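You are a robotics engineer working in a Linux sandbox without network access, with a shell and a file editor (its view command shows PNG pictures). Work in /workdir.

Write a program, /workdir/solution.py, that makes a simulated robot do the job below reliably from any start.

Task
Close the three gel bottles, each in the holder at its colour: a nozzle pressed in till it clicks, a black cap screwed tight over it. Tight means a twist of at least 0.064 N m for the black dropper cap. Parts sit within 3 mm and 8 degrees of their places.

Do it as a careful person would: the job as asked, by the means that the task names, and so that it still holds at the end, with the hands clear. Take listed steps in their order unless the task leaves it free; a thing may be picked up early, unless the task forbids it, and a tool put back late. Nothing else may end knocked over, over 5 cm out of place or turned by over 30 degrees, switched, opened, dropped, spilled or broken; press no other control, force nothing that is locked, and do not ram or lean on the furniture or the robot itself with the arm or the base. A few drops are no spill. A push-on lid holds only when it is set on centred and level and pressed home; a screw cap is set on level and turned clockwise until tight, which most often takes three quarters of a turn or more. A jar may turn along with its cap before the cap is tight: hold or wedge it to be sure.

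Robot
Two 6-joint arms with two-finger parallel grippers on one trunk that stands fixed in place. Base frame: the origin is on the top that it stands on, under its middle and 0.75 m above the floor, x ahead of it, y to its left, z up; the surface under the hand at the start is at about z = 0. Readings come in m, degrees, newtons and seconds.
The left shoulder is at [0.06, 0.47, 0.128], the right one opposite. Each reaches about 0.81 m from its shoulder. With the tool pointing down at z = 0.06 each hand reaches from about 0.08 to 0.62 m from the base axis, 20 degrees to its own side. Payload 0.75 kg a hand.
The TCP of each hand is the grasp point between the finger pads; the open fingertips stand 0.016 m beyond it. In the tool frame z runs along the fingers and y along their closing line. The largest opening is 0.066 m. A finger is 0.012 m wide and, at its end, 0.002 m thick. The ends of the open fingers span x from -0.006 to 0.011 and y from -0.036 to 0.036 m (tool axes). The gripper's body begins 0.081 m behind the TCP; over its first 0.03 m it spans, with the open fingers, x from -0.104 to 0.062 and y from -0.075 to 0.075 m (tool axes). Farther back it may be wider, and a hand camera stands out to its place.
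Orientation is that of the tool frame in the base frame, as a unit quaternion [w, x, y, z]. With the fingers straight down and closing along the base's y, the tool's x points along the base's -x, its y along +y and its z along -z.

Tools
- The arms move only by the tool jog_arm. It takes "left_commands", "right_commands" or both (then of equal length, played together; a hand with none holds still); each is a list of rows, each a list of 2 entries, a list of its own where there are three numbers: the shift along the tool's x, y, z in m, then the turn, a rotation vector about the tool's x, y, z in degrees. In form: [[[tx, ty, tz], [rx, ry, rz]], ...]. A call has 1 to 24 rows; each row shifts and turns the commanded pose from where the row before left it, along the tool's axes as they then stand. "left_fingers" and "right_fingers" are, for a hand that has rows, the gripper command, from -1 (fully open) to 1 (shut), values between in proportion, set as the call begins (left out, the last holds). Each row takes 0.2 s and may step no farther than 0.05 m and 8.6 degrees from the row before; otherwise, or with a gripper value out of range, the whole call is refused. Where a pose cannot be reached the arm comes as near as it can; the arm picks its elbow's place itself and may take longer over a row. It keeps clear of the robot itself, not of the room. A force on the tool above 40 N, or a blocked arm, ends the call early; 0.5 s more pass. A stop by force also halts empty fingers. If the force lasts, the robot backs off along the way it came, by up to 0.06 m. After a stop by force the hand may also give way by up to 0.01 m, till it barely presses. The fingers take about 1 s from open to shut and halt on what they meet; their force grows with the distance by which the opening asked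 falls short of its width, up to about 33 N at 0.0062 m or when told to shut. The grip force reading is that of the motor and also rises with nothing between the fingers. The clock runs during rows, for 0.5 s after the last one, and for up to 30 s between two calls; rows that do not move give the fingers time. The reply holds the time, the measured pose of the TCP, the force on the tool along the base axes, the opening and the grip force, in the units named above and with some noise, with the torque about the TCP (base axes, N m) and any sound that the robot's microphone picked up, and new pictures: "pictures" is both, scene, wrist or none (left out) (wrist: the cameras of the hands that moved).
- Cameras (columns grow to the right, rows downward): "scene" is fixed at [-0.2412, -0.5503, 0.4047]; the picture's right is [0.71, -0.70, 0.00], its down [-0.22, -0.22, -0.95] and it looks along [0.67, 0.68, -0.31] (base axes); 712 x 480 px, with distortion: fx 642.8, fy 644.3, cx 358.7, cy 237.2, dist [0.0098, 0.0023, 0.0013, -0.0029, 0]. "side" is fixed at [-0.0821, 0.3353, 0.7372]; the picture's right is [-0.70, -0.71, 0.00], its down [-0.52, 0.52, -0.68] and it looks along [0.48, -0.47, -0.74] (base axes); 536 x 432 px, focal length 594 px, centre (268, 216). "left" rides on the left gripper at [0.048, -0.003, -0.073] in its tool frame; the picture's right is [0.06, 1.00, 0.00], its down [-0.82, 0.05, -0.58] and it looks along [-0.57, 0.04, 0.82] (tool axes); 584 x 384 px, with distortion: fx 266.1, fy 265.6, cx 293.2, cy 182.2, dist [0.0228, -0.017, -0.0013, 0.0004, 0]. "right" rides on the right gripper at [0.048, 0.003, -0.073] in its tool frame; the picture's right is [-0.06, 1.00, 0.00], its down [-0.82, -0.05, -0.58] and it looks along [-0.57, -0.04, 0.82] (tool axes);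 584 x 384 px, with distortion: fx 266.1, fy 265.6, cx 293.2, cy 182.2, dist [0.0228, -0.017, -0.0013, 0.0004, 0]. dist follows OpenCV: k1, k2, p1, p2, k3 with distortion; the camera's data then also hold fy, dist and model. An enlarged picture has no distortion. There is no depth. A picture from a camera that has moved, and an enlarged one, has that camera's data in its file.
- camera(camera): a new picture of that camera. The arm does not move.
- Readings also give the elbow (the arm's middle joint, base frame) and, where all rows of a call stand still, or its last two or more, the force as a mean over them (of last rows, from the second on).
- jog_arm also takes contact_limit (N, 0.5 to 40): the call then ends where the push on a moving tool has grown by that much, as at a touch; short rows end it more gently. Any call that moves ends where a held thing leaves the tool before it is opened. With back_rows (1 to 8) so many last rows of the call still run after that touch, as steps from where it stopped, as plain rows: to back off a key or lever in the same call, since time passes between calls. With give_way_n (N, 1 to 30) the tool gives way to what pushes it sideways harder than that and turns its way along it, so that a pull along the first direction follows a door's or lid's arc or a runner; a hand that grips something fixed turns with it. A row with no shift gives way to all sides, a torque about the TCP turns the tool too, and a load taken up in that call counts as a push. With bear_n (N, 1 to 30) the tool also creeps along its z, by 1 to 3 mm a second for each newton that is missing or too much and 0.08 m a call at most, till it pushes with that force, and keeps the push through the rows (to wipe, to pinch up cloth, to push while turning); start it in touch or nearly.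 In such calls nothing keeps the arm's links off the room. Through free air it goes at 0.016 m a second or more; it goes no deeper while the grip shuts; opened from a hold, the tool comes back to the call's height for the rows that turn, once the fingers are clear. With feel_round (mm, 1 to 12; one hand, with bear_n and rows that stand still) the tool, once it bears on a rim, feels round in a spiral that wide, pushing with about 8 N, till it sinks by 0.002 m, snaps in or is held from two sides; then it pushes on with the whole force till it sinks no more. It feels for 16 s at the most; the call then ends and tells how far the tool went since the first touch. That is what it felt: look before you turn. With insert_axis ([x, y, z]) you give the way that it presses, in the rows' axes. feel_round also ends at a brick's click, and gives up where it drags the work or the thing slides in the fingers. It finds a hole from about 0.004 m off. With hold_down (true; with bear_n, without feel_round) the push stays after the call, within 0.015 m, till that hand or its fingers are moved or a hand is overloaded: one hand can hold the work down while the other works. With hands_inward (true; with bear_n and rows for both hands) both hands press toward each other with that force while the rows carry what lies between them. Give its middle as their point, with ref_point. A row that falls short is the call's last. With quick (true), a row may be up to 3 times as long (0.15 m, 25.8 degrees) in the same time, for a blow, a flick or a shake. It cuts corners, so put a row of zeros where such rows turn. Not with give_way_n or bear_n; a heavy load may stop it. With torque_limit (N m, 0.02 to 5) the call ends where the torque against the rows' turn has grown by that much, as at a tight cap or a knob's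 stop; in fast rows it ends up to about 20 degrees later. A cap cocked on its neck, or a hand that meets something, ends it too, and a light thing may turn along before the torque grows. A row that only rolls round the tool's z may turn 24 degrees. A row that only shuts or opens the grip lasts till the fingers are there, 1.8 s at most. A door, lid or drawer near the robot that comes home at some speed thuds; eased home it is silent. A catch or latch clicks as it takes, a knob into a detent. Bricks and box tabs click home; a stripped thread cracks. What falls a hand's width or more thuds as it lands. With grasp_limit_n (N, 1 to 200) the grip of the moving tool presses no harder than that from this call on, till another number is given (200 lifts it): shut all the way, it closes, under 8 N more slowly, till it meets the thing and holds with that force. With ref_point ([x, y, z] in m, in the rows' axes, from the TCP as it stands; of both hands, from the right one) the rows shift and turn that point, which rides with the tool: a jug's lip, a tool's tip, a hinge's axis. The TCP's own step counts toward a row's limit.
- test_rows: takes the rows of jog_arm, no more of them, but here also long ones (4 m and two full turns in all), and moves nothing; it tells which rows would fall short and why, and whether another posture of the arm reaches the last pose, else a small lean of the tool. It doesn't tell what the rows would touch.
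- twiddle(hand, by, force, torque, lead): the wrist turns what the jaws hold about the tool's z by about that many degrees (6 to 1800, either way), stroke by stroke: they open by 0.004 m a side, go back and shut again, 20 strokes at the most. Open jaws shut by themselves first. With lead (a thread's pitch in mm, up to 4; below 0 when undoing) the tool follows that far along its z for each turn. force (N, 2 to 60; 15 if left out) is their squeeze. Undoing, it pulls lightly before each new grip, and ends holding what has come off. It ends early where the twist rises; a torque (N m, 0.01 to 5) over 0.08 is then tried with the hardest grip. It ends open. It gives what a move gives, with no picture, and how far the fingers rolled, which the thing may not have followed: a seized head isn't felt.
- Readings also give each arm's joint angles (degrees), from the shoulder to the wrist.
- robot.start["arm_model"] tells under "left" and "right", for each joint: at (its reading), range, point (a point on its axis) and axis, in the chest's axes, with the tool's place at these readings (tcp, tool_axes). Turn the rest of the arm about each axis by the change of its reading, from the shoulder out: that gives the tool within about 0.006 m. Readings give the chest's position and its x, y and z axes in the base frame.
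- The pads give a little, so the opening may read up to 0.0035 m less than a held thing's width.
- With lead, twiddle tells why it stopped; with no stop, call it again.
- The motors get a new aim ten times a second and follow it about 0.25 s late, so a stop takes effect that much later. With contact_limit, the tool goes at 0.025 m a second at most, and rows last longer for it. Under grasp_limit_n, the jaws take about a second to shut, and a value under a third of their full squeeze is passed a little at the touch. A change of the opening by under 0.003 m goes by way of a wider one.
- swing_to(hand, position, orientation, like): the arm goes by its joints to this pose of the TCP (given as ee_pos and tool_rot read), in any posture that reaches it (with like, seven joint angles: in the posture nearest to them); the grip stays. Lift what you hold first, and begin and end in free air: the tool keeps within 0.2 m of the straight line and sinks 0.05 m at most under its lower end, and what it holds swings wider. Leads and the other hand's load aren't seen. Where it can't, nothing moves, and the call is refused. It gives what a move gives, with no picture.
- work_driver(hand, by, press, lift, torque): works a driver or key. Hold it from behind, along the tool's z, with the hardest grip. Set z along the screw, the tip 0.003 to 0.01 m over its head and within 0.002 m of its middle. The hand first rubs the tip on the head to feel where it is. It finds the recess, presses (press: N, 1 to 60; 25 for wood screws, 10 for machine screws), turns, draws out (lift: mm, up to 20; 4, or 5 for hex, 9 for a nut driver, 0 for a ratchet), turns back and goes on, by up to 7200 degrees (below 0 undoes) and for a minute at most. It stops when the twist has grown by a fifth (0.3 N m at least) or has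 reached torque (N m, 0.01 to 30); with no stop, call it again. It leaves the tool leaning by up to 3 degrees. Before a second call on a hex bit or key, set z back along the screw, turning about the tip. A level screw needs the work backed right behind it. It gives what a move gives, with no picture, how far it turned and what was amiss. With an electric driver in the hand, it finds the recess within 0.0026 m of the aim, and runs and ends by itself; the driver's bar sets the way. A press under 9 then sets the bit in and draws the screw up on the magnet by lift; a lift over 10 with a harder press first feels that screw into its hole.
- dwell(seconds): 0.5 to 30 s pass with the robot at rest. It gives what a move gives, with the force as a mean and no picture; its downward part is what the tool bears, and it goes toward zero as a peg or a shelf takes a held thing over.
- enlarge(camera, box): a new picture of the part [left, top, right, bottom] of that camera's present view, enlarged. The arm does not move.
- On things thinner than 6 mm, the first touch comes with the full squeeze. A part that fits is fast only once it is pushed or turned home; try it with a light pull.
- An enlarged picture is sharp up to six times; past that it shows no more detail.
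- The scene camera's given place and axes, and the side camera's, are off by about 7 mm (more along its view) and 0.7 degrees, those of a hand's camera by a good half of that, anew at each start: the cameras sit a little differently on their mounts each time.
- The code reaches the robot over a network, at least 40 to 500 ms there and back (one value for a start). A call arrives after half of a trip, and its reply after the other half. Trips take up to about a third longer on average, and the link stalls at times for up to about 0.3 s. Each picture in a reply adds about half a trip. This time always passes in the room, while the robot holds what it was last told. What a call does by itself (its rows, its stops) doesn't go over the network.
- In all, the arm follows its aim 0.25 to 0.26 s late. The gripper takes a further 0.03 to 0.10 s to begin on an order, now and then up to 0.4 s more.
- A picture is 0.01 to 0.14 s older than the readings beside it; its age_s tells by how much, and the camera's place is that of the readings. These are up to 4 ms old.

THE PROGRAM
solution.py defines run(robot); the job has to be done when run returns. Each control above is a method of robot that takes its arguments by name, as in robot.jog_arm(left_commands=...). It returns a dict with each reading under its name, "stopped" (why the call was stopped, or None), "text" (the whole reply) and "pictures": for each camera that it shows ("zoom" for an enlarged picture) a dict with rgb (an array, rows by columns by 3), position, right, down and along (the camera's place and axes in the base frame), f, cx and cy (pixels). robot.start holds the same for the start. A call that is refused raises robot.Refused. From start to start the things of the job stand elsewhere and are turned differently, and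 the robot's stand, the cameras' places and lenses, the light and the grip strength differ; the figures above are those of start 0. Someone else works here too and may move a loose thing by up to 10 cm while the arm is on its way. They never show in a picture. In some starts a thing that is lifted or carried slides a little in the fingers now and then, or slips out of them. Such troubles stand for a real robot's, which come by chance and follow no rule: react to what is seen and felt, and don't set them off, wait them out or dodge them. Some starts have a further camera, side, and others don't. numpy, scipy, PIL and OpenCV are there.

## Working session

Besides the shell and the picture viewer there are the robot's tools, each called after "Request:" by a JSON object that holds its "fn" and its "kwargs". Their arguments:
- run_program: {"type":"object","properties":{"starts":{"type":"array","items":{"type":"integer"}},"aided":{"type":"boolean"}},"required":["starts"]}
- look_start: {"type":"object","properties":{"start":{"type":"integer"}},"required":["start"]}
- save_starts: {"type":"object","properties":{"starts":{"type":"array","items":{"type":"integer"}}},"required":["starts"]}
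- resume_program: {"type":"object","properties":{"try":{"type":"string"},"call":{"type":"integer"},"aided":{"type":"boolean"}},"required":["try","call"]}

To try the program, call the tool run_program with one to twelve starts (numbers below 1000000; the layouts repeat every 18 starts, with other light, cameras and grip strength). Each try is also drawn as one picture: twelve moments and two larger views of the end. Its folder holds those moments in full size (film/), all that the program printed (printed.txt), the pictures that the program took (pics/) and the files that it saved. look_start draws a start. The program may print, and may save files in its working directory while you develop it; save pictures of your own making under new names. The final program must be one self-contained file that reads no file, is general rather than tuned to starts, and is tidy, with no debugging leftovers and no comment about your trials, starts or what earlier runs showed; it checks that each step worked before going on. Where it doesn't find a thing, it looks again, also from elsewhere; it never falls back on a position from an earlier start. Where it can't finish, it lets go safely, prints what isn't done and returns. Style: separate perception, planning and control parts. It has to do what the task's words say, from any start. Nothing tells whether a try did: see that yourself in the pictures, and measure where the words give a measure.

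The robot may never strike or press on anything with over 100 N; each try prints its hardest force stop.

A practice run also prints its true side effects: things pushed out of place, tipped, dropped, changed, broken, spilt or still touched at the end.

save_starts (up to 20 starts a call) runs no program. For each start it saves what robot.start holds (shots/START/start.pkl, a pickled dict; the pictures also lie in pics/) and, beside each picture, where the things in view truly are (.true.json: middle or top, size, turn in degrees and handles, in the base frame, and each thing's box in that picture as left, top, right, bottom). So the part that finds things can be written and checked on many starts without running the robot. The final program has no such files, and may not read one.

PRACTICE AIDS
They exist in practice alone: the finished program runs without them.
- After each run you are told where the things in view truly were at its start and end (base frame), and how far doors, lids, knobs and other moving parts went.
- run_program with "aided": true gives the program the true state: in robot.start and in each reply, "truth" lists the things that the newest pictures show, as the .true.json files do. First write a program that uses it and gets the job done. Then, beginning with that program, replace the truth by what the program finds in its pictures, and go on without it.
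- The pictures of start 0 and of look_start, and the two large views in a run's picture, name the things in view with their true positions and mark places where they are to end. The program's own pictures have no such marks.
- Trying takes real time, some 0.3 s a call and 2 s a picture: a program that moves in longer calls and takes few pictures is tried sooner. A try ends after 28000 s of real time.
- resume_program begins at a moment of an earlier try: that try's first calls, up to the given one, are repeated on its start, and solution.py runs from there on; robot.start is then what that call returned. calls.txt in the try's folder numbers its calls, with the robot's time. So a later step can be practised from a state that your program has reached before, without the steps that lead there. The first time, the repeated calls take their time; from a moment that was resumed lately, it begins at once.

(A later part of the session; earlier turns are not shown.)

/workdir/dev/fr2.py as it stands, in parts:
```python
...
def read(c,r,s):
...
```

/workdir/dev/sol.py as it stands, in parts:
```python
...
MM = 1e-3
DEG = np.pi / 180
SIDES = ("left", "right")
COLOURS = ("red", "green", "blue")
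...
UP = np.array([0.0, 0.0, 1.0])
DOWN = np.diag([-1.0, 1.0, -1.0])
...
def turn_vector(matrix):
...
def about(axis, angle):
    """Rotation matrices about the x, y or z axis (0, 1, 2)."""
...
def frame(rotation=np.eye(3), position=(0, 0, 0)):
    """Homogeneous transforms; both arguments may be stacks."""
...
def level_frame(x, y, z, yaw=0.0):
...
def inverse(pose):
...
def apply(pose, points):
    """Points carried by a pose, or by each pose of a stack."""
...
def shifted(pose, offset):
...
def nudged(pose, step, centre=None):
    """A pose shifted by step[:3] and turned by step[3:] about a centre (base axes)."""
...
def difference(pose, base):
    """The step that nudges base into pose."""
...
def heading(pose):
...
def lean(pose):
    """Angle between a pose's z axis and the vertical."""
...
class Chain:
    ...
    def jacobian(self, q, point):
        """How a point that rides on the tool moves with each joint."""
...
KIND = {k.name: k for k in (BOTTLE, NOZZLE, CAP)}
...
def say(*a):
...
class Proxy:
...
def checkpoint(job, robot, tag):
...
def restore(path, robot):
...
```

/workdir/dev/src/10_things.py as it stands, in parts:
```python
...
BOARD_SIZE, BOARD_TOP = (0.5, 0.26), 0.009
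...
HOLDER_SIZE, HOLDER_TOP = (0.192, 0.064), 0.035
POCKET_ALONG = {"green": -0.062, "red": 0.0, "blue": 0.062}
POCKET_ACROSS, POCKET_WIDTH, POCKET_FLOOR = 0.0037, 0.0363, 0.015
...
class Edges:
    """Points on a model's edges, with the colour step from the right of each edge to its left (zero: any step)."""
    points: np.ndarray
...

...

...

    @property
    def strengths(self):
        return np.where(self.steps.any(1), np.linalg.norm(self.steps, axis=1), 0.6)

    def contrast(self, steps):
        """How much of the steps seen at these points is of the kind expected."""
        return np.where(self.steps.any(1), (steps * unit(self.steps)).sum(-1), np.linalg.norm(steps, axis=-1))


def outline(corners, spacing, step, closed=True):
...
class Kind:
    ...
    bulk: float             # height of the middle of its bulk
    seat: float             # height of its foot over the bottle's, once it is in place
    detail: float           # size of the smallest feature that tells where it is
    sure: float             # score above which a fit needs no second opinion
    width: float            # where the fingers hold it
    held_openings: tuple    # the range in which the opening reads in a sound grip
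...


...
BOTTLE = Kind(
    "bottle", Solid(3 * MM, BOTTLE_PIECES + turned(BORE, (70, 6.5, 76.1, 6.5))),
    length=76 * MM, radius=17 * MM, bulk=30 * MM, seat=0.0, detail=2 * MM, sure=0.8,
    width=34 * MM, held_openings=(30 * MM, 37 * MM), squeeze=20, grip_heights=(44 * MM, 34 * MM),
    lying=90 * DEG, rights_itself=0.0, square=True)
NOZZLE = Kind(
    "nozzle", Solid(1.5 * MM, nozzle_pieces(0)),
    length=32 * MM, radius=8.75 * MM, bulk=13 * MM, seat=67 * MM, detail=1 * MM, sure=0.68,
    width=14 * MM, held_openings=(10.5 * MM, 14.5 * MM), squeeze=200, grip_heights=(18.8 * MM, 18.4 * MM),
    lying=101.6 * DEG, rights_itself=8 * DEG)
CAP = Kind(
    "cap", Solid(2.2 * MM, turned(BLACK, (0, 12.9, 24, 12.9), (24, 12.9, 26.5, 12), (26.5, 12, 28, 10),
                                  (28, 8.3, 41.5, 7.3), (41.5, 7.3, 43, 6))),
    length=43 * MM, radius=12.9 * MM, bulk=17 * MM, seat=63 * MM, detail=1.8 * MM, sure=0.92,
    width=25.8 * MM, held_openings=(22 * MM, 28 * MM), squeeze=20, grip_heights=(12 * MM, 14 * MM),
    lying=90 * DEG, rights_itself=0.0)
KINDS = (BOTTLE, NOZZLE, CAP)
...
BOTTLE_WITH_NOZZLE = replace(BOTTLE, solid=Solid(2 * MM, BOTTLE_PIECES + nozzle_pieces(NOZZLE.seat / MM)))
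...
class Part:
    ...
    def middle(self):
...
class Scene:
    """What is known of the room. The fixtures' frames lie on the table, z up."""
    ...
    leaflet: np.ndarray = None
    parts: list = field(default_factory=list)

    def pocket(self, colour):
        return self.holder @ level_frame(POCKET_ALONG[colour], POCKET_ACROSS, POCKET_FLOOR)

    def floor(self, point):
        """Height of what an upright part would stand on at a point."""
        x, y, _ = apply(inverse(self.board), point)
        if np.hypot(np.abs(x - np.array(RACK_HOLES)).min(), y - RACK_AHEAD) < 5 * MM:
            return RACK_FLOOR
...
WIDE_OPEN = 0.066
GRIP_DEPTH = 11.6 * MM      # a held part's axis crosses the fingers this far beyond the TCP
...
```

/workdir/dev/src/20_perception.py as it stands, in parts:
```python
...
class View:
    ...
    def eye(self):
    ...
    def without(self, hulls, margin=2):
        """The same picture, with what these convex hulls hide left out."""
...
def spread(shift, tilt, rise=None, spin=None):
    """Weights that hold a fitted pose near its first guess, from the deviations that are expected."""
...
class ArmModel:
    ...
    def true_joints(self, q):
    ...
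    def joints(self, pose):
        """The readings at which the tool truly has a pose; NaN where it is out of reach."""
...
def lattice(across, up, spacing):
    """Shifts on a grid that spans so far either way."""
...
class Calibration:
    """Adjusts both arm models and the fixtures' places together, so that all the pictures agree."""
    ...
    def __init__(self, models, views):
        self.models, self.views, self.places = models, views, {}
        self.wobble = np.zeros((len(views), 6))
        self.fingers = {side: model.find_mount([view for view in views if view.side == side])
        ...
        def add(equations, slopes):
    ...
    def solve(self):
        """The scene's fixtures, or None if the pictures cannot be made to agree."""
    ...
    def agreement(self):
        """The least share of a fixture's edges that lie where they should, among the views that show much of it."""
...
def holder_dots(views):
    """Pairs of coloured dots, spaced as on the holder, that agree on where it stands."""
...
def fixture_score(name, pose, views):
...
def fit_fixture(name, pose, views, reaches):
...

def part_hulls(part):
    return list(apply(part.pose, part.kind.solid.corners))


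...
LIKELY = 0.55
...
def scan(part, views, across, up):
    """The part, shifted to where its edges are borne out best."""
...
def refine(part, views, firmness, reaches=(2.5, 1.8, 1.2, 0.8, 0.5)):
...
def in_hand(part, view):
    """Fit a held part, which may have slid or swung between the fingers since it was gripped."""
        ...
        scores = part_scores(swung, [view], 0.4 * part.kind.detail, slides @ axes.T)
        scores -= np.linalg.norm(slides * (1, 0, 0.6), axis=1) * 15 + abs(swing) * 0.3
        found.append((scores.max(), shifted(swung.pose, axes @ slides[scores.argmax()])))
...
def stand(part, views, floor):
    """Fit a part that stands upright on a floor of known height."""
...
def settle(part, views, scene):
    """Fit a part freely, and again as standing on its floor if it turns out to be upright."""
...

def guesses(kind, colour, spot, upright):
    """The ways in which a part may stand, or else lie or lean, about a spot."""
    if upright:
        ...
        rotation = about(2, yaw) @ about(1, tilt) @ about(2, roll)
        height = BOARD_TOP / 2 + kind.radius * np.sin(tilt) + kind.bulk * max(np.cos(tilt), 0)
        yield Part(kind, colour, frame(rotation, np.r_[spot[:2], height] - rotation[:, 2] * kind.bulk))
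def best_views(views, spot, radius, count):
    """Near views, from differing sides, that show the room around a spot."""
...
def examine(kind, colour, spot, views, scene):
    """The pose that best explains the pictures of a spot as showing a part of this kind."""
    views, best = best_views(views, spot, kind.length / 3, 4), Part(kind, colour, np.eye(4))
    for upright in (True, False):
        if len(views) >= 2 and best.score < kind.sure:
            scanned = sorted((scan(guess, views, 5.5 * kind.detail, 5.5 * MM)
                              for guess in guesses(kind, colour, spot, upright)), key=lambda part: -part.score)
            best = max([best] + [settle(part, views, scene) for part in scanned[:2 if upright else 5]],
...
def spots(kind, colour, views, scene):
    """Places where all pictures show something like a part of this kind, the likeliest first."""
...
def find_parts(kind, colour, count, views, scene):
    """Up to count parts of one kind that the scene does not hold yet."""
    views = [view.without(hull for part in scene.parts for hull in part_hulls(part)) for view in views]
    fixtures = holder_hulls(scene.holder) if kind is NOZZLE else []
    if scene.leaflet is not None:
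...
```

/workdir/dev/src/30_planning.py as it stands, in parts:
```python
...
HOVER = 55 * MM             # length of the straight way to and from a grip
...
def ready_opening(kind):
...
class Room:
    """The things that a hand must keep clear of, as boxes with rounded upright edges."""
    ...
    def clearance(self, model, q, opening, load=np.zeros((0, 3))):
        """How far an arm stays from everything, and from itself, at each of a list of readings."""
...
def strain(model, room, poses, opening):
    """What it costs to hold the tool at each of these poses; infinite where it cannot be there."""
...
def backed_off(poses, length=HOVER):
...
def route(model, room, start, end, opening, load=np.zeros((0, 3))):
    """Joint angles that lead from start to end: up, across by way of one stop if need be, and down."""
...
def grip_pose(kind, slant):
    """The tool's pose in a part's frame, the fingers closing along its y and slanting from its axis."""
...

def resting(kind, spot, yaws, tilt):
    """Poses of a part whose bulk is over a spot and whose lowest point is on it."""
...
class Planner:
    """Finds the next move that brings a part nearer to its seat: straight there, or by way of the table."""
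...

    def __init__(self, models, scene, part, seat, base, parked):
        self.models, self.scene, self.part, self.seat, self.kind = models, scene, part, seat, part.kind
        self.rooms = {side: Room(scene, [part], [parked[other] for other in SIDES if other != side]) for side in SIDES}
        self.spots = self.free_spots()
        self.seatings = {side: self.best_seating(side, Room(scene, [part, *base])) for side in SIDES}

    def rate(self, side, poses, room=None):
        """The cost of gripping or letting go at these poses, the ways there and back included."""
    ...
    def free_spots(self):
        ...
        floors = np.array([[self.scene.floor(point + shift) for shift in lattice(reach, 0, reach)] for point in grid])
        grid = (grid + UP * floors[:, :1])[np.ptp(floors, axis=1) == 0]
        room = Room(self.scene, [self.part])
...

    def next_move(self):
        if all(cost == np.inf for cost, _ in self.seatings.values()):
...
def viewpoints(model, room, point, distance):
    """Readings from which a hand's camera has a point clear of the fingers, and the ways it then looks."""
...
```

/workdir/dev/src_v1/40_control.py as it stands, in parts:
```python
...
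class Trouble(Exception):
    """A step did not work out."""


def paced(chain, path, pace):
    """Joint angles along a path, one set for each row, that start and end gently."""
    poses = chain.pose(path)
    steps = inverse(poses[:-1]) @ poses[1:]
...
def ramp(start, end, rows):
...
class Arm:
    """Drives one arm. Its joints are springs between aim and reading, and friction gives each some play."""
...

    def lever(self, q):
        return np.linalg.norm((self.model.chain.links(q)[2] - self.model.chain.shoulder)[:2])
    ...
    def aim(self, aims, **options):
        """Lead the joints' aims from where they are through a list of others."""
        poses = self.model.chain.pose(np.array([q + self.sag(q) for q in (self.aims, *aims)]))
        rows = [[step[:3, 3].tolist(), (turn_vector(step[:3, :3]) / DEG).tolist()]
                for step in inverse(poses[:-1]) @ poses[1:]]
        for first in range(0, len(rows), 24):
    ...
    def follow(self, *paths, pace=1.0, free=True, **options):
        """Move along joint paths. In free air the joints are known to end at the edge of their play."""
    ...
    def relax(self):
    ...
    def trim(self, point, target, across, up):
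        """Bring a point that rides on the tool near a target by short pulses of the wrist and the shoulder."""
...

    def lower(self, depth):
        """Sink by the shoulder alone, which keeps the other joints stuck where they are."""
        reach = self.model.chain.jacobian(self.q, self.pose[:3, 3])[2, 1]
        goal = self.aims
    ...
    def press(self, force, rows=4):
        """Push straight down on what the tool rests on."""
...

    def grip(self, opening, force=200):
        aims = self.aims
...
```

```bash
cd /workdir; python3 - <<'E'
# ---- things
p='dev/src/10_things.py'; s=open(p).read()
s=s.replace('''    seat: float             # height of its foot over the bottle's, once it is in place
''','''    seat: float             # height of its foot over the bottle's, once it is in place
    mouth: float            # how far above its seat it enters the close fit
    loose: float            # how far above its seat it rests before it is fastened
''')
s=s.replace('''    length=76 * MM, radius=17 * MM, bulk=30 * MM, seat=0.0, detail=2 * MM, sure=0.8,
''','''    length=76 * MM, radius=17 * MM, bulk=30 * MM, seat=0.0, mouth=20 * MM, loose=0.0, detail=2 * MM, sure=0.8,
''')
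s=s.replace('''    length=32 * MM, radius=8.75 * MM, bulk=13 * MM, seat=67 * MM, detail=1 * MM, sure=0.68,
''','''    length=32 * MM, radius=8.75 * MM, bulk=13 * MM, seat=67 * MM, mouth=9 * MM, loose=5 * MM, detail=1 * MM, sure=0.68,
''')
s=s.replace('''    length=43 * MM, radius=12.9 * MM, bulk=17 * MM, seat=63 * MM, detail=1.8 * MM, sure=0.92,
    width''','''    length=43 * MM, radius=12.9 * MM, bulk=17 * MM, seat=63 * MM, mouth=15 * MM, loose=4 * MM, detail=1.8 * MM,
    sure=0.92, width''')
s=s.replace('''    parts: list = field(default_factory=list)

    def pocket(self, colour):
        return self.holder @ level_frame(POCKET_ALONG[colour], POCKET_ACROSS, POCKET_FLOOR)
''','''    loose: list = field(default_factory=list)
    stacks: dict = field(default_factory=lambda: {colour: [] for colour in COLOURS})

    @property
    def parts(self):
        return sum(self.stacks.values(), self.loose)

    def seat(self, kind, colour):
        """Where a part belongs in the stack of a colour."""
        if kind is BOTTLE:
            return self.holder @ level_frame(POCKET_ALONG[colour], POCKET_ACROSS, POCKET_FLOOR)
        return shifted(self.stacks[colour][0].pose, UP * kind.seat)

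    def lacking(self, kind):
        """The colours whose stack is ready for a part of this kind."""
        return [colour for colour, stack in self.stacks.items() if len(stack) == KINDS.index(kind)]

    def move_holder(self, pose):
        for part in sum(self.stacks.values(), []):
            part.pose = pose @ inverse(self.holder) @ part.pose
        self.holder = pose
''')
s=s.replace('''        x, y, _ = apply(inverse(self.board), point)
''','''        x, y, _ = apply(inverse(self.holder), point)
        if abs(x) < HOLDER_SIZE[0] / 2 and abs(y) < HOLDER_SIZE[1] / 2:
            gaps = np.abs(x - np.array(list(POCKET_ALONG.values()))).min(), abs(y - POCKET_ACROSS)
            return POCKET_FLOOR if max(gaps) < POCKET_WIDTH / 2 else HOLDER_TOP
        x, y, _ = apply(inverse(self.board), point)
''')
open(p,'w').write(s)

# ---- perception
p='dev/src/20_perception.py'; s=open(p).read()
s=s.replace('''        self.models, self.views, self.places = models, views, {}
''','''        self.models, self.views, self.places = models, views, {}
''')
s=s.replace("scores -= np.linalg.norm(slides * (1, 0, 0.6), axis=1) * 15 + abs(swing) * 0.3","scores -= np.linalg.norm(slides * (1, 0, 0.6), axis=1) * 15 + abs(swing) * 0.5")
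s=s.replace('''def guesses(kind, colour, spot, upright):
    """The ways in which a part may stand, or else lie or lean, about a spot."""''','''def guesses(kind, colour, spot, floor, upright):
    """The ways in which a part may stand, or else lie or lean, about a spot."""''')
s=s.replace("height = BOARD_TOP / 2 + kind.radius * np.sin(tilt) + kind.bulk * max(np.cos(tilt), 0)","height = max(floor - 4 * MM, 4 * MM) + kind.radius * np.sin(tilt) + kind.bulk * max(np.cos(tilt), 0)")
s=s.replace("guesses(kind, colour, spot, upright)), key=lambda part: -part.score)","guesses(kind, colour, spot, floor, upright)), key=lambda part: -part.score)")
s=s.replace('''    for upright in (True, False):
        if len(views)''','''    floor = min(scene.floor(spot + shift) for shift in lattice(5 * MM, 0, 5 * MM))
    for upright in (True, False):
        if len(views)''')
s=s.replace('''    views = [view.without(hull for part in scene.parts for hull in part_hulls(part)) for view in views]
    fixtures''','''    views = masked(views, scene.parts)
    fixtures''')
s=s.replace('''def part_hulls(part):
    return list(apply(part.pose, part.kind.solid.corners))
''','''def masked(views, parts):
    """The same pictures without what these parts hide."""
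    hulls = [hull for part in parts for hull in apply(part.pose, part.kind.solid.corners)]
    return [view.without(hulls) for view in views]


def track_holder(scene, views):
    """Fit the holder anew, with all that stands in it. Tells whether it was seen."""
    before = scene.holder
    for guess in [before] + [pair.holder for pair in holder_dots(views)[:2]]:
        scene.move_holder(guess)
        clear = masked(views, scene.parts)
        pose = fit_fixture("holder", guess, clear, np.array([6, 4, 3, 2, 1, 0.5]) * MM)
        if fixture_score("holder", pose, clear) > 0.5:
            scene.move_holder(pose)
            return True
    scene.move_holder(before)
    return False
''')
s+='''

def confirm(part, views, scene):
    """The part fitted anew, if it is still about where it was thought to be."""
    views = masked(views, [other for other in scene.parts if in_front(other, part, views)])
    found = scan(part, views, 3 * part.kind.detail, 0)
    if part.upright:
        found = stand(found, views, part.pose[2, 3])
    else:
        found = refine(found, views, spread(3 * MM, 3 * DEG, 0.7 * MM))
    return found if found.score > LIKELY else None


def in_front(other, part, views):
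    return other is not part and all(np.linalg.norm(other.middle - view.eye) < np.linalg.norm(part.middle - view.eye)
                                     for view in views)


def track_stack(scene, colour, view):
    """Fit the bottle of a stack anew from above, as it has some play in its pocket. Tells whether it was seen."""
    stack = scene.stacks[colour]
    bottle = replace(stack[0], kind=BOTTLE_WITH_NOZZLE if stack[1:] else BOTTLE, sunk=45 * MM)
    bottle = stand(scan(bottle, [view], 4 * MM, 0), [view], POCKET_FLOOR)
    if bottle.score > 0.45:
        for part in stack:
            part.pose = shifted(bottle.pose, UP * part.kind.seat)
    return bottle.score > 0.45


def review(scene, views, held=None):
    """Bring the scene up to date: forget parts that are gone from their places, and look for the missing ones."""
    track_holder(scene, views)
    for part in list(scene.loose):
        near = best_views(views, part.middle, part.kind.length / 3, 3)
        if len(near) > 1 and not confirm(part, near, scene):
            scene.loose.remove(part)
    for kind, colour, count in [(BOTTLE, colour, 1) for colour in COLOURS] + [(CAP, None, 3), (NOZZLE, None, 3)]:
        count -= sum((part.kind, part.colour) == (kind, colour) for part in scene.parts + [held] if part)
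        if count > 0:
            scene.loose += find_parts(kind, colour, count, views, scene)
'''
open(p,'w').write(s)

# ---- control
p='dev/src/40_control.py'; s=open(p).read()
s=s.replace('''    def lever(self, q):''','''    @property
    def twist(self):
        """The torque with which the wrist turns the tool clockwise about its z, friction included."""
        return -np.dot(self.reply[f"{self.side}_wrist_torque"], self.pose[:3, 2])

    def heard(self, sound):
        return sound in str(self.reply.get("heard"))

    def lever(self, q):''')
s=s.replace('''        rows = [[step[:3, 3].tolist(), (turn_vector(step[:3, :3]) / DEG).tolist()]
''','''        rows = [[step[:3, 3].round(7).tolist(), (turn_vector(step[:3, :3]) / DEG).round(5).tolist()]
''')
s=s.replace('''    def lower(self, depth):
        """Sink by the shoulder alone, which keeps the other joints stuck where they are."""
''','''    def way_down(self, point):
        """How a point that rides on the tool moves for each metre that the shoulder lowers it."""
        way = self.model.chain.jacobian(self.model.true_joints(self.q), apply(self.pose, point))[:, 1]
        return -way / way[2]

    def lower(self, depth):
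        """Sink by the shoulder alone, which keeps the other joints stuck where they are."""
''')
s=s.replace('''    def grip(self, opening''','''    def bear(self, force):
        """Push down till the tool sinks no more."""
        for _ in range(5):
            height = self.pose[2, 3]
            self.press(force)
            if height - self.pose[2, 3] < 0.7 * MM:
                break

    def roll(self, angle):
        """Turn the tool clockwise about its z by the last joint alone, and wait for a steady reading."""
        goal = self.aims
        goal[5] += self.model.chain.sign * angle
        self.aim(ramp(self.aims, goal, int(abs(angle) / (8 * DEG)) + 1) + [goal] * 2)

    def grip(self, opening''')
open(p,'w').write(s)

# ---- planning
p='dev/src/30_planning.py'; s=open(p).read()
s=s.replace('''    def __init__(self, models, scene, part, seat, base, parked):
        self.models, self.scene, self.part, self.seat, self.kind = models, scene, part, seat, part.kind
''','''    def __init__(self, models, scene, part, colour, parked):
        self.models, self.scene, self.part, self.kind = models, scene, part, part.kind
        self.seat = scene.seat(part.kind, colour)
''')
s=s.replace("Room(scene, [part, *base])","Room(scene, [part, *scene.stacks[colour]])")
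s=s.replace('''        grid = (grid + UP * floors[:, :1])[np.ptp(floors, axis=1) == 0]''','''        grid = (grid + UP * floors[:, :1])[(np.ptp(floors, axis=1) == 0) & (floors[:, 0] <= BOARD_TOP)]''')
s=s.replace('''    def next_move(self):''','''    def resting_place(self, side, grip):
        """Where to put the part down with the grip that a hand has on it: upright if that can be."""
        spins = np.arctan2(grip[1, 1], grip[0, 1]) - np.pi / 2
        for tilt in (0.0, self.kind.lying, -self.kind.lying):
            targets = np.concatenate([resting(self.kind, spot, self.YAWS[::2], tilt) for spot in self.spots[:8]])
            targets = targets @ frame(about(2, -spins))
            costs = self.rate(side, targets @ grip) + np.arange(len(targets)) / 50
            if np.isfinite(costs.min()):
                return targets[costs.argmin()]
        return None

    def next_move(self):''')
s+='''

def stroke_range(model, room, q, opening):
    """How far the tool can roll about its z from where it is: anticlockwise (below zero) and clockwise."""
    ends = []
    for way in (-1, 1):
        rolls = way * np.arange(0, 361, 5) * DEG
        path = q + np.outer(rolls, np.eye(6)[5] * model.chain.sign)
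        free = (np.abs(path[:, 5]) < 165 * DEG) & (room.clearance(model, path, opening) > 4 * MM)
        ends.append(rolls[np.argmin(free[1:])])
    return ends
'''
open(p,'w').write(s)
E
cat > dev/src/50_job.py <<'E'


# ======================================================================================
# The job
# ======================================================================================

# Tool poses of the left hand for a look around (x, y, z, yaw, tilt); the right hand's mirror them.
SWEEP = [(0.16, 0.38, 0.21, -70, 20), (0.36, 0.38, 0.21, -90, 0), (0.36, 0.22, 0.21, -90, 0),
         (0.38, 0.10, 0.22, 180, 0), (0.16, 0.12, 0.21, -90, -10), (0.12, 0.24, 0.21, -30, 0),
         (0.28, 0.10, 0.23, 0, -10), (0.34, 0.04, 0.21, 90, -10)]
SWEEP_VARIANTS = [(0, 0, 0, 0, 0), (0, 0.03, -0.03, 35, 0), (0.02, 0.02, 0.03, -35, 10)]
PARKED = (0.24, 0.40, 0.26, 0, 0)

TIGHT_TWIST = 0.11          # N m beyond friction: well over what is asked, and less than turns the holder
ENOUGH_TWIST = 0.075
TROUBLES = 9                # how many mishaps are put up with for each kind of part


def mirrored(side, x, y, z, yaw, tilt):
    sign = 1 if side == "left" else -1
    return frame(about(2, sign * yaw * DEG) @ DOWN @ about(1, -tilt * DEG), (x, sign * y, z))


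@dataclass
class Hold:
    """A part between an arm's fingers, and its pose in the tool frame."""
    arm: Arm
    part: Part
    pose: np.ndarray

    @property
    def sound(self):
        low, high = self.part.kind.held_openings
        return low < self.arm.opening < high

    @property
    def load(self):
        return apply(self.pose, self.part.kind.solid.corners[:, ::4].reshape(-1, 3))

    def located(self):
        self.part.pose = self.arm.pose @ self.pose
        return self.part

    def tool_for(self, target):
        return target @ inverse(self.pose)

    def height_over(self, target):
        return self.located().pose[2, 3] - target[2, 3]

    def feel(self):
        if not self.sound:
            raise Trouble(f"the {self.part} is not firmly between the fingers")

    def look(self):
        """Check how the part lies in the fingers. Returns the picture without the part."""
        view = self.arm.look()
        self.feel()
        seen = in_hand(self.located(), view)
        if seen.score < 0.5:
            raise Trouble(f"the {self.part} has turned in the fingers")
        self.pose = inverse(view.tool) @ seen.pose
        return masked([view], [self.located()])[0]


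class Job:
    def __init__(self, robot):
        self.arms = {side: Arm(robot, side) for side in SIDES}
        self.models = {side: arm.model for side, arm in self.arms.items()}
        self.parked = {side: mirrored(side, *PARKED) for side in SIDES}
        self.variants = itertools.cycle(SWEEP_VARIANTS)
        self.scene = None
        self.hold = None
        self.focus = None       # where to look after a mishap; None for everywhere
        self.slack_caps = []

    # ---- Getting about

    def room(self, arm, without=()):
        return Room(self.scene, without, [self.parked[side] for side in SIDES if side != arm.side])

    def planner(self, part, colour):
        return Planner(self.models, self.scene, part, colour, self.parked)

    def go(self, arm, q):
        load = self.hold.load if self.hold and self.hold.arm is arm else np.zeros((0, 3))
        paths = route(arm.model, self.room(arm), arm.q, q, arm.opening, load) if np.isfinite(q).all() else None
        if paths is None:
            raise NoWay(f"no free way for the {arm.side} arm")
        arm.follow(*(path for path in paths if len(path) > 1))

    def park(self, arm):
        if np.linalg.norm(arm.pose[:3, 3] - self.parked[arm.side][:3, 3]) > 0.03:
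            self.go(arm, arm.model.joints(self.parked[arm.side]))

    def take(self, side):
        """One arm, once the other is out of its way."""
        self.park(self.arms[SIDES[side == "left"]])
        return self.arms[side]

    def withdraw(self, arm):
        """Open the fingers a little, back them off, and open them wide."""
        arm.relax()
        arm.grip(min(arm.opening + 13 * MM, WIDE_OPEN))
        arm.slide(backed_off(arm.pose))
        arm.grip(WIDE_OPEN)

    # ---- Looking

    def picture_from(self, arm, q):
        """A list of one picture, or of none if the arm cannot get there."""
        try:
            self.go(arm, q)
        except NoWay:
            return []
        return masked([arm.look()], [self.hold.located()] if self.hold else [])

    def look_at(self, point, distance, count, side=None):
        """Pictures of a point from differing sides."""
        views = []
        for side in [side] if side else SIDES[::1 if point[1] > 0 else -1]:
            arm = self.arms[side]
            places, ways, costs = viewpoints(arm.model, self.room(arm), point, distance)
            while len(views) < count and np.isfinite(costs).any():
                best = (costs + 0.3 * np.abs(places - arm.q).max(1)).argmin()
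                costs = costs + 8 * np.maximum(0.7 - np.linalg.norm(ways - ways[best], axis=1), 0)
                costs[best] = np.inf
                views += self.picture_from(self.take(side), places[best])
        return views

    def sweep(self):
        """Pictures of the whole table, each time from somewhat different places."""
        views, variant = [], next(self.variants)
        for side in SIDES:
            arm = self.take(side)
            for place in np.add(SWEEP, variant):
                views += self.picture_from(arm, arm.model.joints(mirrored(side, *place)))
        return views

    def survey(self):
        """Calibrate the arms and find everything."""
        for _ in SWEEP_VARIANTS:
            views = self.sweep()
            for pair in holder_dots(views)[:1]:
                for side in SIDES[::-1]:
                    views += self.look_at(pair.holder[:3, 3] + UP * HOLDER_TOP, 0.25, 2, side)
                self.scene = Calibration(self.models, views).solve()
            if self.scene:
                return review(self.scene, views)
            for model in self.models.values():
                model.errors = np.zeros(9)
        raise Trouble("the holder cannot be found")

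    def look_closer(self, part):
        """Make sure how a part lies."""
        self.focus = part.middle
        views = self.look_at(part.middle, 0.17, 3)
        self.scene.loose.remove(part)
        seen = settle(scan(part, views, 2 * part.kind.detail, 2 * MM), views, self.scene) if views[1:] else part
        if seen.score < part.kind.sure - 0.1:
            seen = max(seen, examine(part.kind, part.colour, part.middle, views, self.scene), key=lambda p: p.score)
        if seen.score < LIKELY:
            raise Trouble(f"the {part} is not where it was")
        part.pose, part.score = seen.pose, seen.score
        self.scene.loose.append(part)

    # ---- Picking and putting

    def choose(self, kind):
        """The next part to move, the colour of its stack, and the move."""
        pairs = [(part, colour) for colour in self.scene.lacking(kind) for part in self.scene.loose
                 if part.kind is kind and part.colour in (None, colour)]
        pairs.sort(key=lambda pair: (not pair[0].upright,
                                     np.linalg.norm(pair[0].middle - self.scene.seat(kind, pair[1])[:3, 3])))
        for part in dict.fromkeys(part for part, _ in pairs):
            if not part.upright:
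                self.look_closer(part)
            for colour in [colour for other, colour in pairs if other is part]:
                move = self.planner(part, colour).next_move()
                if move:
                    return part, colour, move
        self.focus = None
        raise Trouble(f"there is no way to grip a {kind.name}" if pairs else f"a {kind.name} is missing")

    def pick(self, part, move):
        arm, kind, pads = self.take(move.side), part.kind, UP * GRIP_DEPTH
        grip = frame(about(2, move.spin)) @ grip_pose(kind, np.array(move.slant))
        self.focus = part.middle
        self.go(arm, arm.model.joints(backed_off(part.pose @ grip)))
        seen = confirm(part, [arm.look()], self.scene)
        self.scene.loose.remove(part)
        if not seen:
            raise Trouble(f"the {part} is not where it was")
        part.pose = seen.pose
        arm.grip(ready_opening(kind))
        arm.slide(part.pose @ grip)
        arm.trim(pads, apply(part.pose @ grip, pads), 0.7 * MM, 1 * MM)
        held = inverse(grip_pose(kind, np.array(move.slant)))
        hold = Hold(arm, part, centred(inverse(arm.pose) @ part.pose @ frame(about(2, move.spin)), held))
        arm.grip(0, kind.squeeze)
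        hold.feel()
        self.hold = hold
        arm.slide(shifted(arm.pose, UP * HOVER))
        hold.look()

    def carry(self, tool):
        """Bring the hand with the held part to a pose. Returns a picture from there."""
        arm = self.hold.arm
        self.focus = (arm.pose[:3, 3] + tool[:3, 3]) / 2
        self.go(arm, arm.model.joints(tool))
        self.hold.feel()
        self.focus = tool[:3, 3]
        return self.hold.look()

    def put(self, target):
        """Set the held part down on the table or the board."""
        hold = self.hold
        self.carry(hold.tool_for(shifted(target, UP * HOVER)))
        self.set_down(target)

    def set_down(self, target):
        hold, arm = self.hold, self.hold.arm
        arm.slide(hold.tool_for(shifted(target, UP * 2 * MM)))
        arm.bear(2.5)
        hold.feel()
        part, self.hold = hold.located(), None
        if lean(target) < 20 * DEG:
            part.pose = level_frame(*part.middle[:2], self.scene.floor(part.middle), heading(part.pose))
        self.scene.loose.append(part)
        self.withdraw(arm)

    # ---- Assembly

    def sight_seat(self, colour, yaw):
        """Hover beside the held part's seat, so that the camera looks down on it, and tell where it is."""
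        hold, scene = self.hold, self.scene
        kind = hold.part.kind

        def seat():
            return scene.seat(kind, colour) @ frame(about(2, yaw))

        tool = hold.tool_for(shifted(seat(), UP * (kind.mouth + 34 * MM)))
        if kind is not BOTTLE:
            aside = np.array([tool @ frame(position=(-x * MM, 0, 0)) for x in (24, 16, 8, 0)])
            tool = aside[(strain(hold.arm.model, self.room(hold.arm), aside, kind.width) + np.arange(4)).argmin()]
        view = self.carry(tool)
        if not (track_holder(scene, [view]) if kind is BOTTLE else track_stack(scene, colour, view)):
            raise Trouble("the holder is not where it was")
        if np.linalg.norm((seat() - hold.located().pose)[:2, 3]) > 40 * MM:
            return self.sight_seat(colour, yaw)
        return seat()

    def insert(self, colour, target):
        """Lower the held part into its pocket, or into or over the bottle's neck, till it rests there."""
        hold, arm, kind = self.hold, self.hold.arm, self.hold.part.kind
        yaw = heading(inverse(self.scene.seat(kind, colour)) @ target)
        for offset in np.array([(0, 0, 0), (1, 0, 0), (-1, 0, 0), (0, 1, 0), (0, -1, 0)]) * MM:
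            seat, foot = self.sight_seat(colour, yaw), hold.pose[:3, 3]
            if np.pi - lean(hold.pose) > 12 * DEG:
                raise Trouble(f"the {hold.part} has turned in the fingers")
            if kind is not BOTTLE:
                arm.slide(hold.tool_for(shifted(seat, UP * (kind.mouth + 27 * MM))))
            arm.slide(hold.tool_for(shifted(seat, UP * (kind.mouth + 5 * MM))))
            mouth = apply(seat, UP * kind.mouth) + arm.pose[:3, :3] @ offset
            arm.trim(foot, mouth - arm.way_down(foot) * 5 * MM, 0.5 * MM, 1.5 * MM)
            arm.lower(hold.height_over(seat) - kind.mouth + 2.5 * MM)
            arm.press(3.5)
            hold.feel()
            if hold.height_over(seat) < kind.mouth - 1.8 * MM:
                if hold.height_over(seat) > kind.loose + 4 * MM:
                    arm.slide(hold.tool_for(shifted(seat, UP * (kind.loose + MM))), pace=0.15, free=False)
                arm.bear(3)
                if hold.height_over(seat) < kind.loose + 3.5 * MM:
                    return seat
            arm.slide(shifted(arm.pose, UP * (kind.mouth + 27 * MM - hold.height_over(seat))))
        raise Trouble(f"the {hold.part} does not go in")

    def click_in(self, seat):
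        hold = self.hold
        for force in (9, 13, 17, 21, 25):
            hold.arm.press(force)
            if hold.arm.heard("snap"):
                return
        raise Trouble("the nozzle does not click")

    def stroke(self, arm, room_to_turn, twists):
        """Turn the held cap in short steps till it is tight, which it tells, or the wrist is at its end."""
        loaded = 0
        for step in range(int(room_to_turn / (10 * DEG))):
            if step % 12 == 0:
                arm.press(3)
            friction = np.median(twists)
            arm.roll(5 * DEG if loaded else 10 * DEG)
            twists.append(arm.twist)
            if arm.twist - friction > ENOUGH_TWIST:
                loaded, twist = loaded + 1, arm.steady_twist()
                if twist - friction > (TIGHT_TWIST if loaded < 4 else ENOUGH_TWIST):
                    return True
            else:
                loaded = 0
        return False

    def screw(self, colour, seat):
        """Turn the held cap tight, stroke by stroke, centring the hand on it anew before each."""
        hold, arm, cap, twists = self.hold, self.hold.arm, self.hold.part, [0.03] * 3
        room = self.room(arm, self.scene.stacks[colour])
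        for _ in range(10):
            tight = self.stroke(arm, stroke_range(arm.model, room, arm.q, ready_opening(CAP))[1], twists)
            arm.relax()
            arm.grip(ready_opening(CAP))
            cap.pose, views = level_frame(*hold.located().pose[:3, 3]), []
            back = stroke_range(arm.model, room, arm.q, ready_opening(CAP))[0]
            for share in (max(1 - np.pi / max(-back, np.pi), 0.0), min(np.pi / max(-back, np.pi), 1.0)):
                arm.roll(back * share)
                views.append(arm.look())
            seen = refine(cap, views, spread(3 * MM, 0.5 * DEG))
            cap.pose = seen.pose
            if tight and (len(twists) > 50 or cap.pose[2, 3] - seat[2, 3] < 1.5 * MM):
                return True
            arm.trim(UP * GRIP_DEPTH, apply(cap.pose, UP * CAP.grip_heights[0]), 0.6 * MM, 2 * MM)
            hold.pose = inverse(arm.pose) @ cap.pose
            arm.grip(0, CAP.squeeze)
        return False

    def assemble(self, colour, target):
        arm, part = self.hold.arm, self.hold.part
        seat = self.insert(colour, target)
        if part.kind is NOZZLE:
            self.click_in(seat)
        if part.kind is CAP and not self.screw(colour, seat):
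            self.slack_caps.append(colour)
        part.pose, self.hold = seat, None
        self.scene.stacks[colour].append(part)
        self.withdraw(arm)

    # ---- The whole

    def recover(self):
        """After a mishap: get clear, look at how things are now, and put down what is still held."""
        if self.hold and self.hold.arm.opening < 5 * MM:
            self.hold = None
        for arm in self.arms.values():
            if self.hold and self.hold.arm is arm:
                arm.slide(shifted(arm.pose, UP * max(0.16 - arm.pose[2, 3], 0.01)))
            elif arm.opening < WIDE_OPEN - 2 * MM:
                self.withdraw(arm)
        if self.focus is None and not self.hold:
            return review(self.scene, self.sweep())
        spot = np.r_[self.focus[:2], HOLDER_TOP]
        views = self.look_at(spot, 0.26, 4, self.hold and self.hold.arm.side)
        review(self.scene, views, self.hold and self.hold.part)
        if self.hold:
            self.let_go()

    def let_go(self):
        hold = self.hold
        colour = hold.part.colour or self.scene.lacking(hold.part.kind)[0]
        target = self.planner(hold.part, colour).resting_place(hold.arm.side, inverse(hold.pose))
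        if target is None:
            raise Trouble(f"there is no room for the {hold.part}")
        self.go(hold.arm, hold.arm.model.joints(hold.tool_for(shifted(target, UP * HOVER))))
        self.set_down(target)

    def install(self, kind):
        """Bring a part of one kind to each stack that is ready for it."""
        troubles, upset = 0, False
        for _ in range(4 * TROUBLES):
            if not self.scene.lacking(kind) or troubles > TROUBLES:
                break
            try:
                if upset:
                    self.recover()
                    upset = False
                part, colour, move = self.choose(kind)
                self.pick(part, move)
                if move.last:
                    self.assemble(colour, move.target)
                else:
                    self.put(move.target)
            except Trouble as trouble:
                print(f"Looking again: {trouble}.")
                troubles, upset = troubles + 1, True
        if upset:
            self.recover()

    def undone(self):
        stacks = self.scene.stacks if self.scene else dict.fromkeys(COLOURS, [])
        wants = ("is not in the holder", "has no nozzle", "has no cap")
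        return ([f"the {colour} bottle {want}" for colour, stack in stacks.items() for want in wants[len(stack):]]
                + [f"the cap of the {colour} bottle is not tight" for colour in self.slack_caps])


def run(robot):
    job = Job(robot)
    try:
        job.survey()
        for kind in KINDS:
            job.install(kind)
        for arm in job.arms.values():
            job.park(arm)
    except (Trouble, robot.Refused) as trouble:
        print(f"Giving up: {trouble}.")
    print(f"Not done: {'; '.join(job.undone())}." if job.undone() else "All three bottles are closed.")
E
python3 - <<'E'
p='/workdir/dev/src/40_control.py'; s=open(p).read()
s=s.replace('''    """A step did not work out."""
''','''    """A step did not work out."""


class NoWay(Trouble):
    """A move was not begun, as there is no room for it."""
''')
s=s.replace('''    def heard(self''','''    def steady_twist(self):
        """The mean of a few readings of the twist."""
        twists = []
        for _ in range(4):
            self.aim([self.aims] * 2)
            twists.append(self.twist)
        return np.mean(twists)

    def heard(self''')
open(p,'w').write(s)
p='/workdir/dev/src/30_planning.py'; s=open(p).read()
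s=s.replace('''def resting(kind''','''def centred(pose, planned):
    """A part's pose in the tool frame once the closing fingers have squared it up as planned."""
    swing = turn_vector(pose[:3, :3] @ planned[:3, :3].T)[1]
    pads = apply(inverse(planned), UP * GRIP_DEPTH)
    slide = (apply(pose, pads) - UP * GRIP_DEPTH) * (1, 0, 1)
    return nudged(planned, np.r_[slide, 0, swing, 0], UP * GRIP_DEPTH)


def resting(kind''')
open(p,'w').write(s)
E
cat > dev/xlog.py <<'E'

# ---------------------------------------------------------------- development logging
def d6(a, b):
    d = difference(a, b); return np.r_[d[:3] * 1000, d[3:] / DEG].round(1)
R = [None]
def tag(): return f"{R[0].n:4d} {R[0].last.get('clock', 0):6.0f}"
def spy(owner, name, after=None, before=None):
    plain = owner[name] if isinstance(owner, dict) else getattr(owner, name)
    def wrapped(*a, **k):
        keep = before(*a, **k) if before else None
        out = plain(*a, **k)
        if after: after(out, keep, *a, **k)
        return out
    owner.__setitem__(name, wrapped) if isinstance(owner, dict) else setattr(owner, name, wrapped)
G = globals()
def pos(p): return f"{p} {(p.middle * 1000).round()} lean {lean(p.pose) / DEG:.0f} sc {p.score:.2f}"
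spy(G, 'in_hand', lambda out, keep, part, view: say(tag(), '  in_hand', d6(inverse(view.tool) @ out.pose, inverse(view.tool) @ part.pose), f'{out.score:.2f}', 'foot', ((inverse(view.tool) @ out.pose)[:3, 3] * 1000).round(1), 'op', round(view.opening * 1000, 1)))
spy(G, 'confirm', lambda out, keep, part, views, scene: say(tag(), '  confirm', part, len(views), *((d6(out.pose, part.pose), f'{out.score:.2f}') if out else ('GONE',))))
spy(G, 'track_holder', lambda out, keep, scene, views: say(tag(), '  holder', out, d6(scene.holder, keep), f"{fixture_score('holder', scene.holder, masked(views, scene.parts)):.2f}"), lambda scene, views: scene.holder)
spy(G, 'track_stack', lambda out, keep, scene, c, view: say(tag(), '  stack', out, d6(scene.stacks[c][0].pose, keep), 'vs pocket', d6(scene.stacks[c][0].pose, scene.seat(BOTTLE, c))[:2]), lambda scene, c, view: scene.stacks[c][0].pose)
spy(G, 'review', lambda out, keep, scene, views, held=None: say(tag(), 'review', len(views), '; '.join(pos(p) for p in scene.loose), 'cpu', round(time.process_time())))
spy(Calibration, 'solve', lambda out, keep, c: say(tag(), 'calibration', bool(out), round(c.agreement(), 2) if 'board' in c.places else None, [(m.errors / DEG).round(1) for m in c.models.values()], 'leaflet', out and out.leaflet is not None))
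spy(Arm, 'trim', lambda out, keep, arm, point, target, *a: say(tag(), '  trim', keep[0], '->', ((apply(arm.pose, point) - target) * 1000).round(1), 'calls', R[0].n - keep[1]), lambda arm, point, target, *a: (((apply(arm.pose, point) - target) * 1000).round(1), R[0].n))
J = [None]
def rel(arm, what):
    job = J[0]; h = job.hold; txt = ''
    if h:
        P = arm.pose @ h.pose; seats = [job.scene.seat(h.part.kind, c) for c in job.scene.lacking(h.part.kind)]
        s = min(seats, key=lambda s: np.linalg.norm((s - P)[:2, 3]))
        txt = f"foot {((P - s)[:3, 3] * 1000).round(1) if np.linalg.norm((s - P)[:2, 3]) < .015 else (P[:3, 3] * 1000).round(1)} lean {lean(P) / DEG:.1f}"
    say(tag(), '  ' + what, txt, 'op', round(arm.opening * 1000, 1), 'F', arm.reply[arm.side + '_force'], arm.reply.get('heard') or '')
spy(Arm, 'press', lambda out, keep, arm, f, **k: rel(arm, f'press {f}'))
spy(Arm, 'lower', lambda out, keep, arm, d: rel(arm, f'lower {d * 1000:.1f}'))
spy(Arm, 'grip', lambda out, keep, arm, o, f=200: o == 0 and rel(arm, 'shut'))
spy(Arm, 'steady_twist', lambda out, keep, arm: say(tag(), '  steady', round(out, 3)))
spy(Arm, 'jog', lambda out, keep, arm, *a, **k: (arm.reply['stopped'] or arm.reply.get('heard')) and say(tag(), '  !!', arm.side, arm.reply['stopped'], arm.reply.get('heard')))
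spy(Job, 'stroke', lambda out, keep, job, arm, room, tw: (say(tag(), '  stroke', out, round(room / DEG), 'n', len(tw) - 3, ' '.join(f'{t * 100:.0f}' for t in tw[keep:])), rel(arm, 'end')), lambda job, arm, room, tw: len(tw))
def cap_seen(out, keep, part, views, *a):
    job = J[0]
    if job.hold and part is job.hold.part and len(views) == 2:
        s = min((job.scene.seat(CAP, c) for c in job.scene.lacking(CAP)), key=lambda s: np.linalg.norm((s - out.pose)[:2, 3]))
        say(tag(), '  cap seen', d6(out.pose, part.pose), f'{out.score:.2f}', 'vs seat', ((out.pose - s)[:3, 3] * 1000).round(1))
spy(G, 'refine', cap_seen)
spy(Job, 'look_closer', lambda out, keep, job, p: say(tag(), 'closer', d6(p.pose, keep), pos(p)), lambda job, p: p.pose)
def on_pick(job, part, move):
    checkpoint(job, R[0], str(R[0].n))
    say(tag(), 'PICK', pos(part), move.side, f'slant {move.slant / DEG:.0f} cost {move.cost:.1f}', 'last' if move.last else f'to {(move.target[:3, 3] * 1000).round()} lean {lean(move.target) / DEG:.0f}')
spy(Job, 'pick', before=on_pick)
spy(Job, 'assemble', lambda out, keep, job, c, t: say(tag(), 'DONE', c, len(job.scene.stacks[c])))
spy(Job, 'recover', before=lambda job: say(tag(), 'RECOVER', job.focus, job.hold and job.hold.part))
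spy(Job, 'let_go', before=lambda job: say(tag(), 'LET GO'))
plain_print = print
def print(*a):
    say(tag(), 'PRINT', *a); plain_print(*a)
spy(Job, '__init__', lambda out, keep, job, robot: J.__setitem__(0, job))
plain_run = run
RESUME = None
def run(robot):
    R[0] = robot = Proxy(robot)
    try:
        if RESUME:
            job = J[0] = restore(RESUME, robot); job.variants = itertools.cycle(SWEEP_VARIANTS[1:] + SWEEP_VARIANTS[:1])
            for kind in KINDS: job.install(kind)
            print(job.undone())
        else: plain_run(robot)
    except Exception:
        say(traceback.format_exc()); plain_print(traceback.format_exc()[-400:])
    say(tag(), 'END cpu', round(time.process_time()))
E
python3 dev/build.py dev/xlog.py; cat > dev/t_plan.py <<'E'
from off import *
C=pickle.load(open('dev/t_cal.pkl','rb')); F=sorted(C)
for i in map(int,sys.argv[1:]):
    models,_,old=C[F[i]]; sc=Scene(old.holder,old.board,old.leaflet); sc.loose=[Part(KIND[k],c,p,s) for k,c,p,s in pickle.load(open(f'dev/parts_{i}.pkl','rb'))]
    sc.loose=[p for p in sc.loose if p.middle[1]>-.45]
    parked={s:frame(DOWN,(.24,g*.4,.26)) for s,g in zip(SIDES,(1,-1))}; out=[]; t0=time.process_time()
    for kind in KINDS:
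        for c,p in zip(sc.lacking(kind),[p for p in sc.loose if p.kind is kind]):
            c=p.colour or c; seat=sc.seat(kind,c); txt=kind.name[0]+':'
            for n in range(4):
                P=Planner(models,sc,p,c,parked); m=P.next_move()
                if m is None: txt+='NONE'; break
                g=grip_pose(kind,np.array(m.slant)); a=p.pose@frame(about(2,m.spin))@g; b=m.target@g; M=models[m.side]
                load=apply(inverse(g),kind.solid.corners[:,::4].reshape(-1,3))
                r=route(M,Room(sc,[p]),M.joints(shifted(a,UP*HOVER)),M.joints(shifted(b,UP*HOVER)),kind.width,load)
                txt+=f"{m.side[0]}{m.cost:.1f}"+(f"/{m.slant/DEG:.0f}>{lean(m.target)/DEG:.0f}" if not m.last else '')+('' if r else 'NOROUTE')+('' if P.resting_place(m.side,g) is not None else 'NOREST')+','
                p.pose=m.target if lean(m.target)>.5 else level_frame(*m.target[:3,3],heading(m.target))
                if m.last:
                    if kind is CAP: txt+=str((np.array(stroke_range(M,Room(sc,[p]+sc.stacks[c]),M.joints(b),ready_opening(CAP)))/DEG).round().astype(int))
                    break
            p.pose=seat; sc.loose.remove(p); sc.stacks[c].append(p); out.append(txt)
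    print(F[i][14:17],' '.join(out),round(time.process_time()-t0),flush=True)
E
export OMP_NUM_THREADS=1; (python3 dev/t_plan.py 0 1 2 3 4 5 6 7 8 > dev/o1.txt 2>&1 &  python3 dev/t_plan.py 9 10 11 12 13 14 15 16 > dev/o2.txt 2>&1; wait); cat dev/o1.txt dev/o2.txt
```

```text
108 b:l0.3/0>0,r0.1, b:l0.2, b:l0.2/0>0,r0.2, n:r8.6/-120>102,l8.1/-60>8,r0.2, n:r0.4/-15>0,l0.2, n:r0.2, c:r0.6,[-165  160] c:r1.7,[-155  170] c:r4.7/48>0,r0.7,[-165  160] 42
109 b:l0.2, b:l0.3, b:l4.0/-52>0,r0.2, n:l1.6, n:r1.8/-15>0,l0.0, c:r1.0,[-160  165] c:r1.6/0>0,l0.7,[-160  165] 25
110 b:l2.5/-88>90,l3.4/-60>0,l0.2, b:l0.4, b:l3.6/-48>0,l0.3, n:r0.0, n:l0.2, n:l0.4, c:r0.6,[-160  165] c:r0.8,[-15 110] c:r0.8,[-170  155] 30
111 b:l0.1, b:l0.4, b:l0.4, n:r6.6/-108>102,r6.5/-60>0,r0.0, n:l0.0, n:r2.0, c:r0.6,[-160  165] c:r0.6,[-65 160] c:r6.2/48>0,r1.0,[-155  170] 19
112 b:l0.1, b:l0.2, b:l0.1, n:l1.3, n:l6.8/-104>102,l7.5/-60>0,l0.0, c:r1.3/0>0,l0.7,[-160  165] c:l1.0,[-165  160] 19
113 b:l0.1, b:l0.1, b:l0.2, n:l1.4, n:l1.5, n:r0.2, c:r0.6,[-170  155] c:l2.9/30>0,l0.7,[-165  160] c:r4.2/108>90,r5.0/40>0,r0.7,[-165  160] 39
114 b:r2.6/88>90,r3.4/48>0,l0.2, b:l0.2, b:l0.2/0>0,r0.1, n:r0.0, n:r2.7, n:l0.1/0>0,r0.0, c:r0.6,[-165  160] c:r1.4,[-170  155] c:r0.6,[-165  160] 37
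115 b:l0.3, b:l0.3, b:l3.8/-48>0,l0.1, n:l0.0, n:l6.3/108>102,l6.3/-56>0,l0.0, c:l0.6,[-165  160] c:r2.0/-15>0,l0.7,[-155  170] 24
116 b:l0.2, b:l4.6/56>0,l0.3, b:l0.4, n:r8.0/120>102,r8.8/-56>8,l0.0, n:l2.6, n:l1.0, c:r1.3/0>0,l1.6,[-165  160] c:r1.3/0>0,l2.1,[-170  155] c:l0.7,[-155  170] 26
117 b:l3.8/-88>90,l3.4/-60>0,l0.1, b:l0.4, b:l0.5, n:r0.8, n:l0.2, c:r0.6,[-160  165] c:r0.6,[-165  160] 23
118 b:l0.1, b:l0.4, b:l0.5, n:l0.3, n:r0.2, n:l0.3, c:r0.6,[-155  170] c:r5.1/-48>0,r0.6,[-65 160] c:r0.7,[-165  160] 20
119 b:l0.2, b:l0.3, b:l0.2, n:l1.3, n:r3.1, n:r1.7, c:r0.7,[-170  155] c:r0.6,[-160  165] c:r1.1,[-165  160] 12
120 b:l0.2, b:l0.1, b:l8.2/-44>0,l0.3, n:l0.9, n:l0.2, n:r0.4/-15>0,l0.0, c:r1.3/0>0,l0.7,[-165  160] c:r0.6,[-165  160] c:r1.3/0>0,l0.7,[-170  155] 33
122 b:r2.0, b:l1.2, b:l0.2/0>0,r0.5, n:r1.3, n:r1.1, n:r0.0, c:r0.6,[-160  165] c:r0.6,[-155  170] c:r0.6,[-170  155] 18
123 b:l0.1, b:l0.2, b:l0.2, n:l0.1, n:r0.0/0>0,l0.1, n:l0.4, c:r0.6,[-160  165] c:r1.3/0>0,l0.8,[-165  160] c:r5.1/48>0,r0.7,[-160  165] 31
124 b:l0.3, b:l0.3, b:l0.4, n:l0.1, n:l2.3/-15>0,l0.0, n:r0.0, c:r0.6,[-165  160] c:r1.3,[-160  165] c:r3.5/108>90,r6.5/36>0,r0.8,[-165  160] 40
125 b:l0.2, b:l0.1, b:l1.2, n:l1.7, n:r0.5/-15>0,l0.0, n:l0.1/0>0,r0.0, c:r0.6,[-170  155] c:r1.3/0>0,l0.6,[-165  160] c:r0.6,[-165  160] 28
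```

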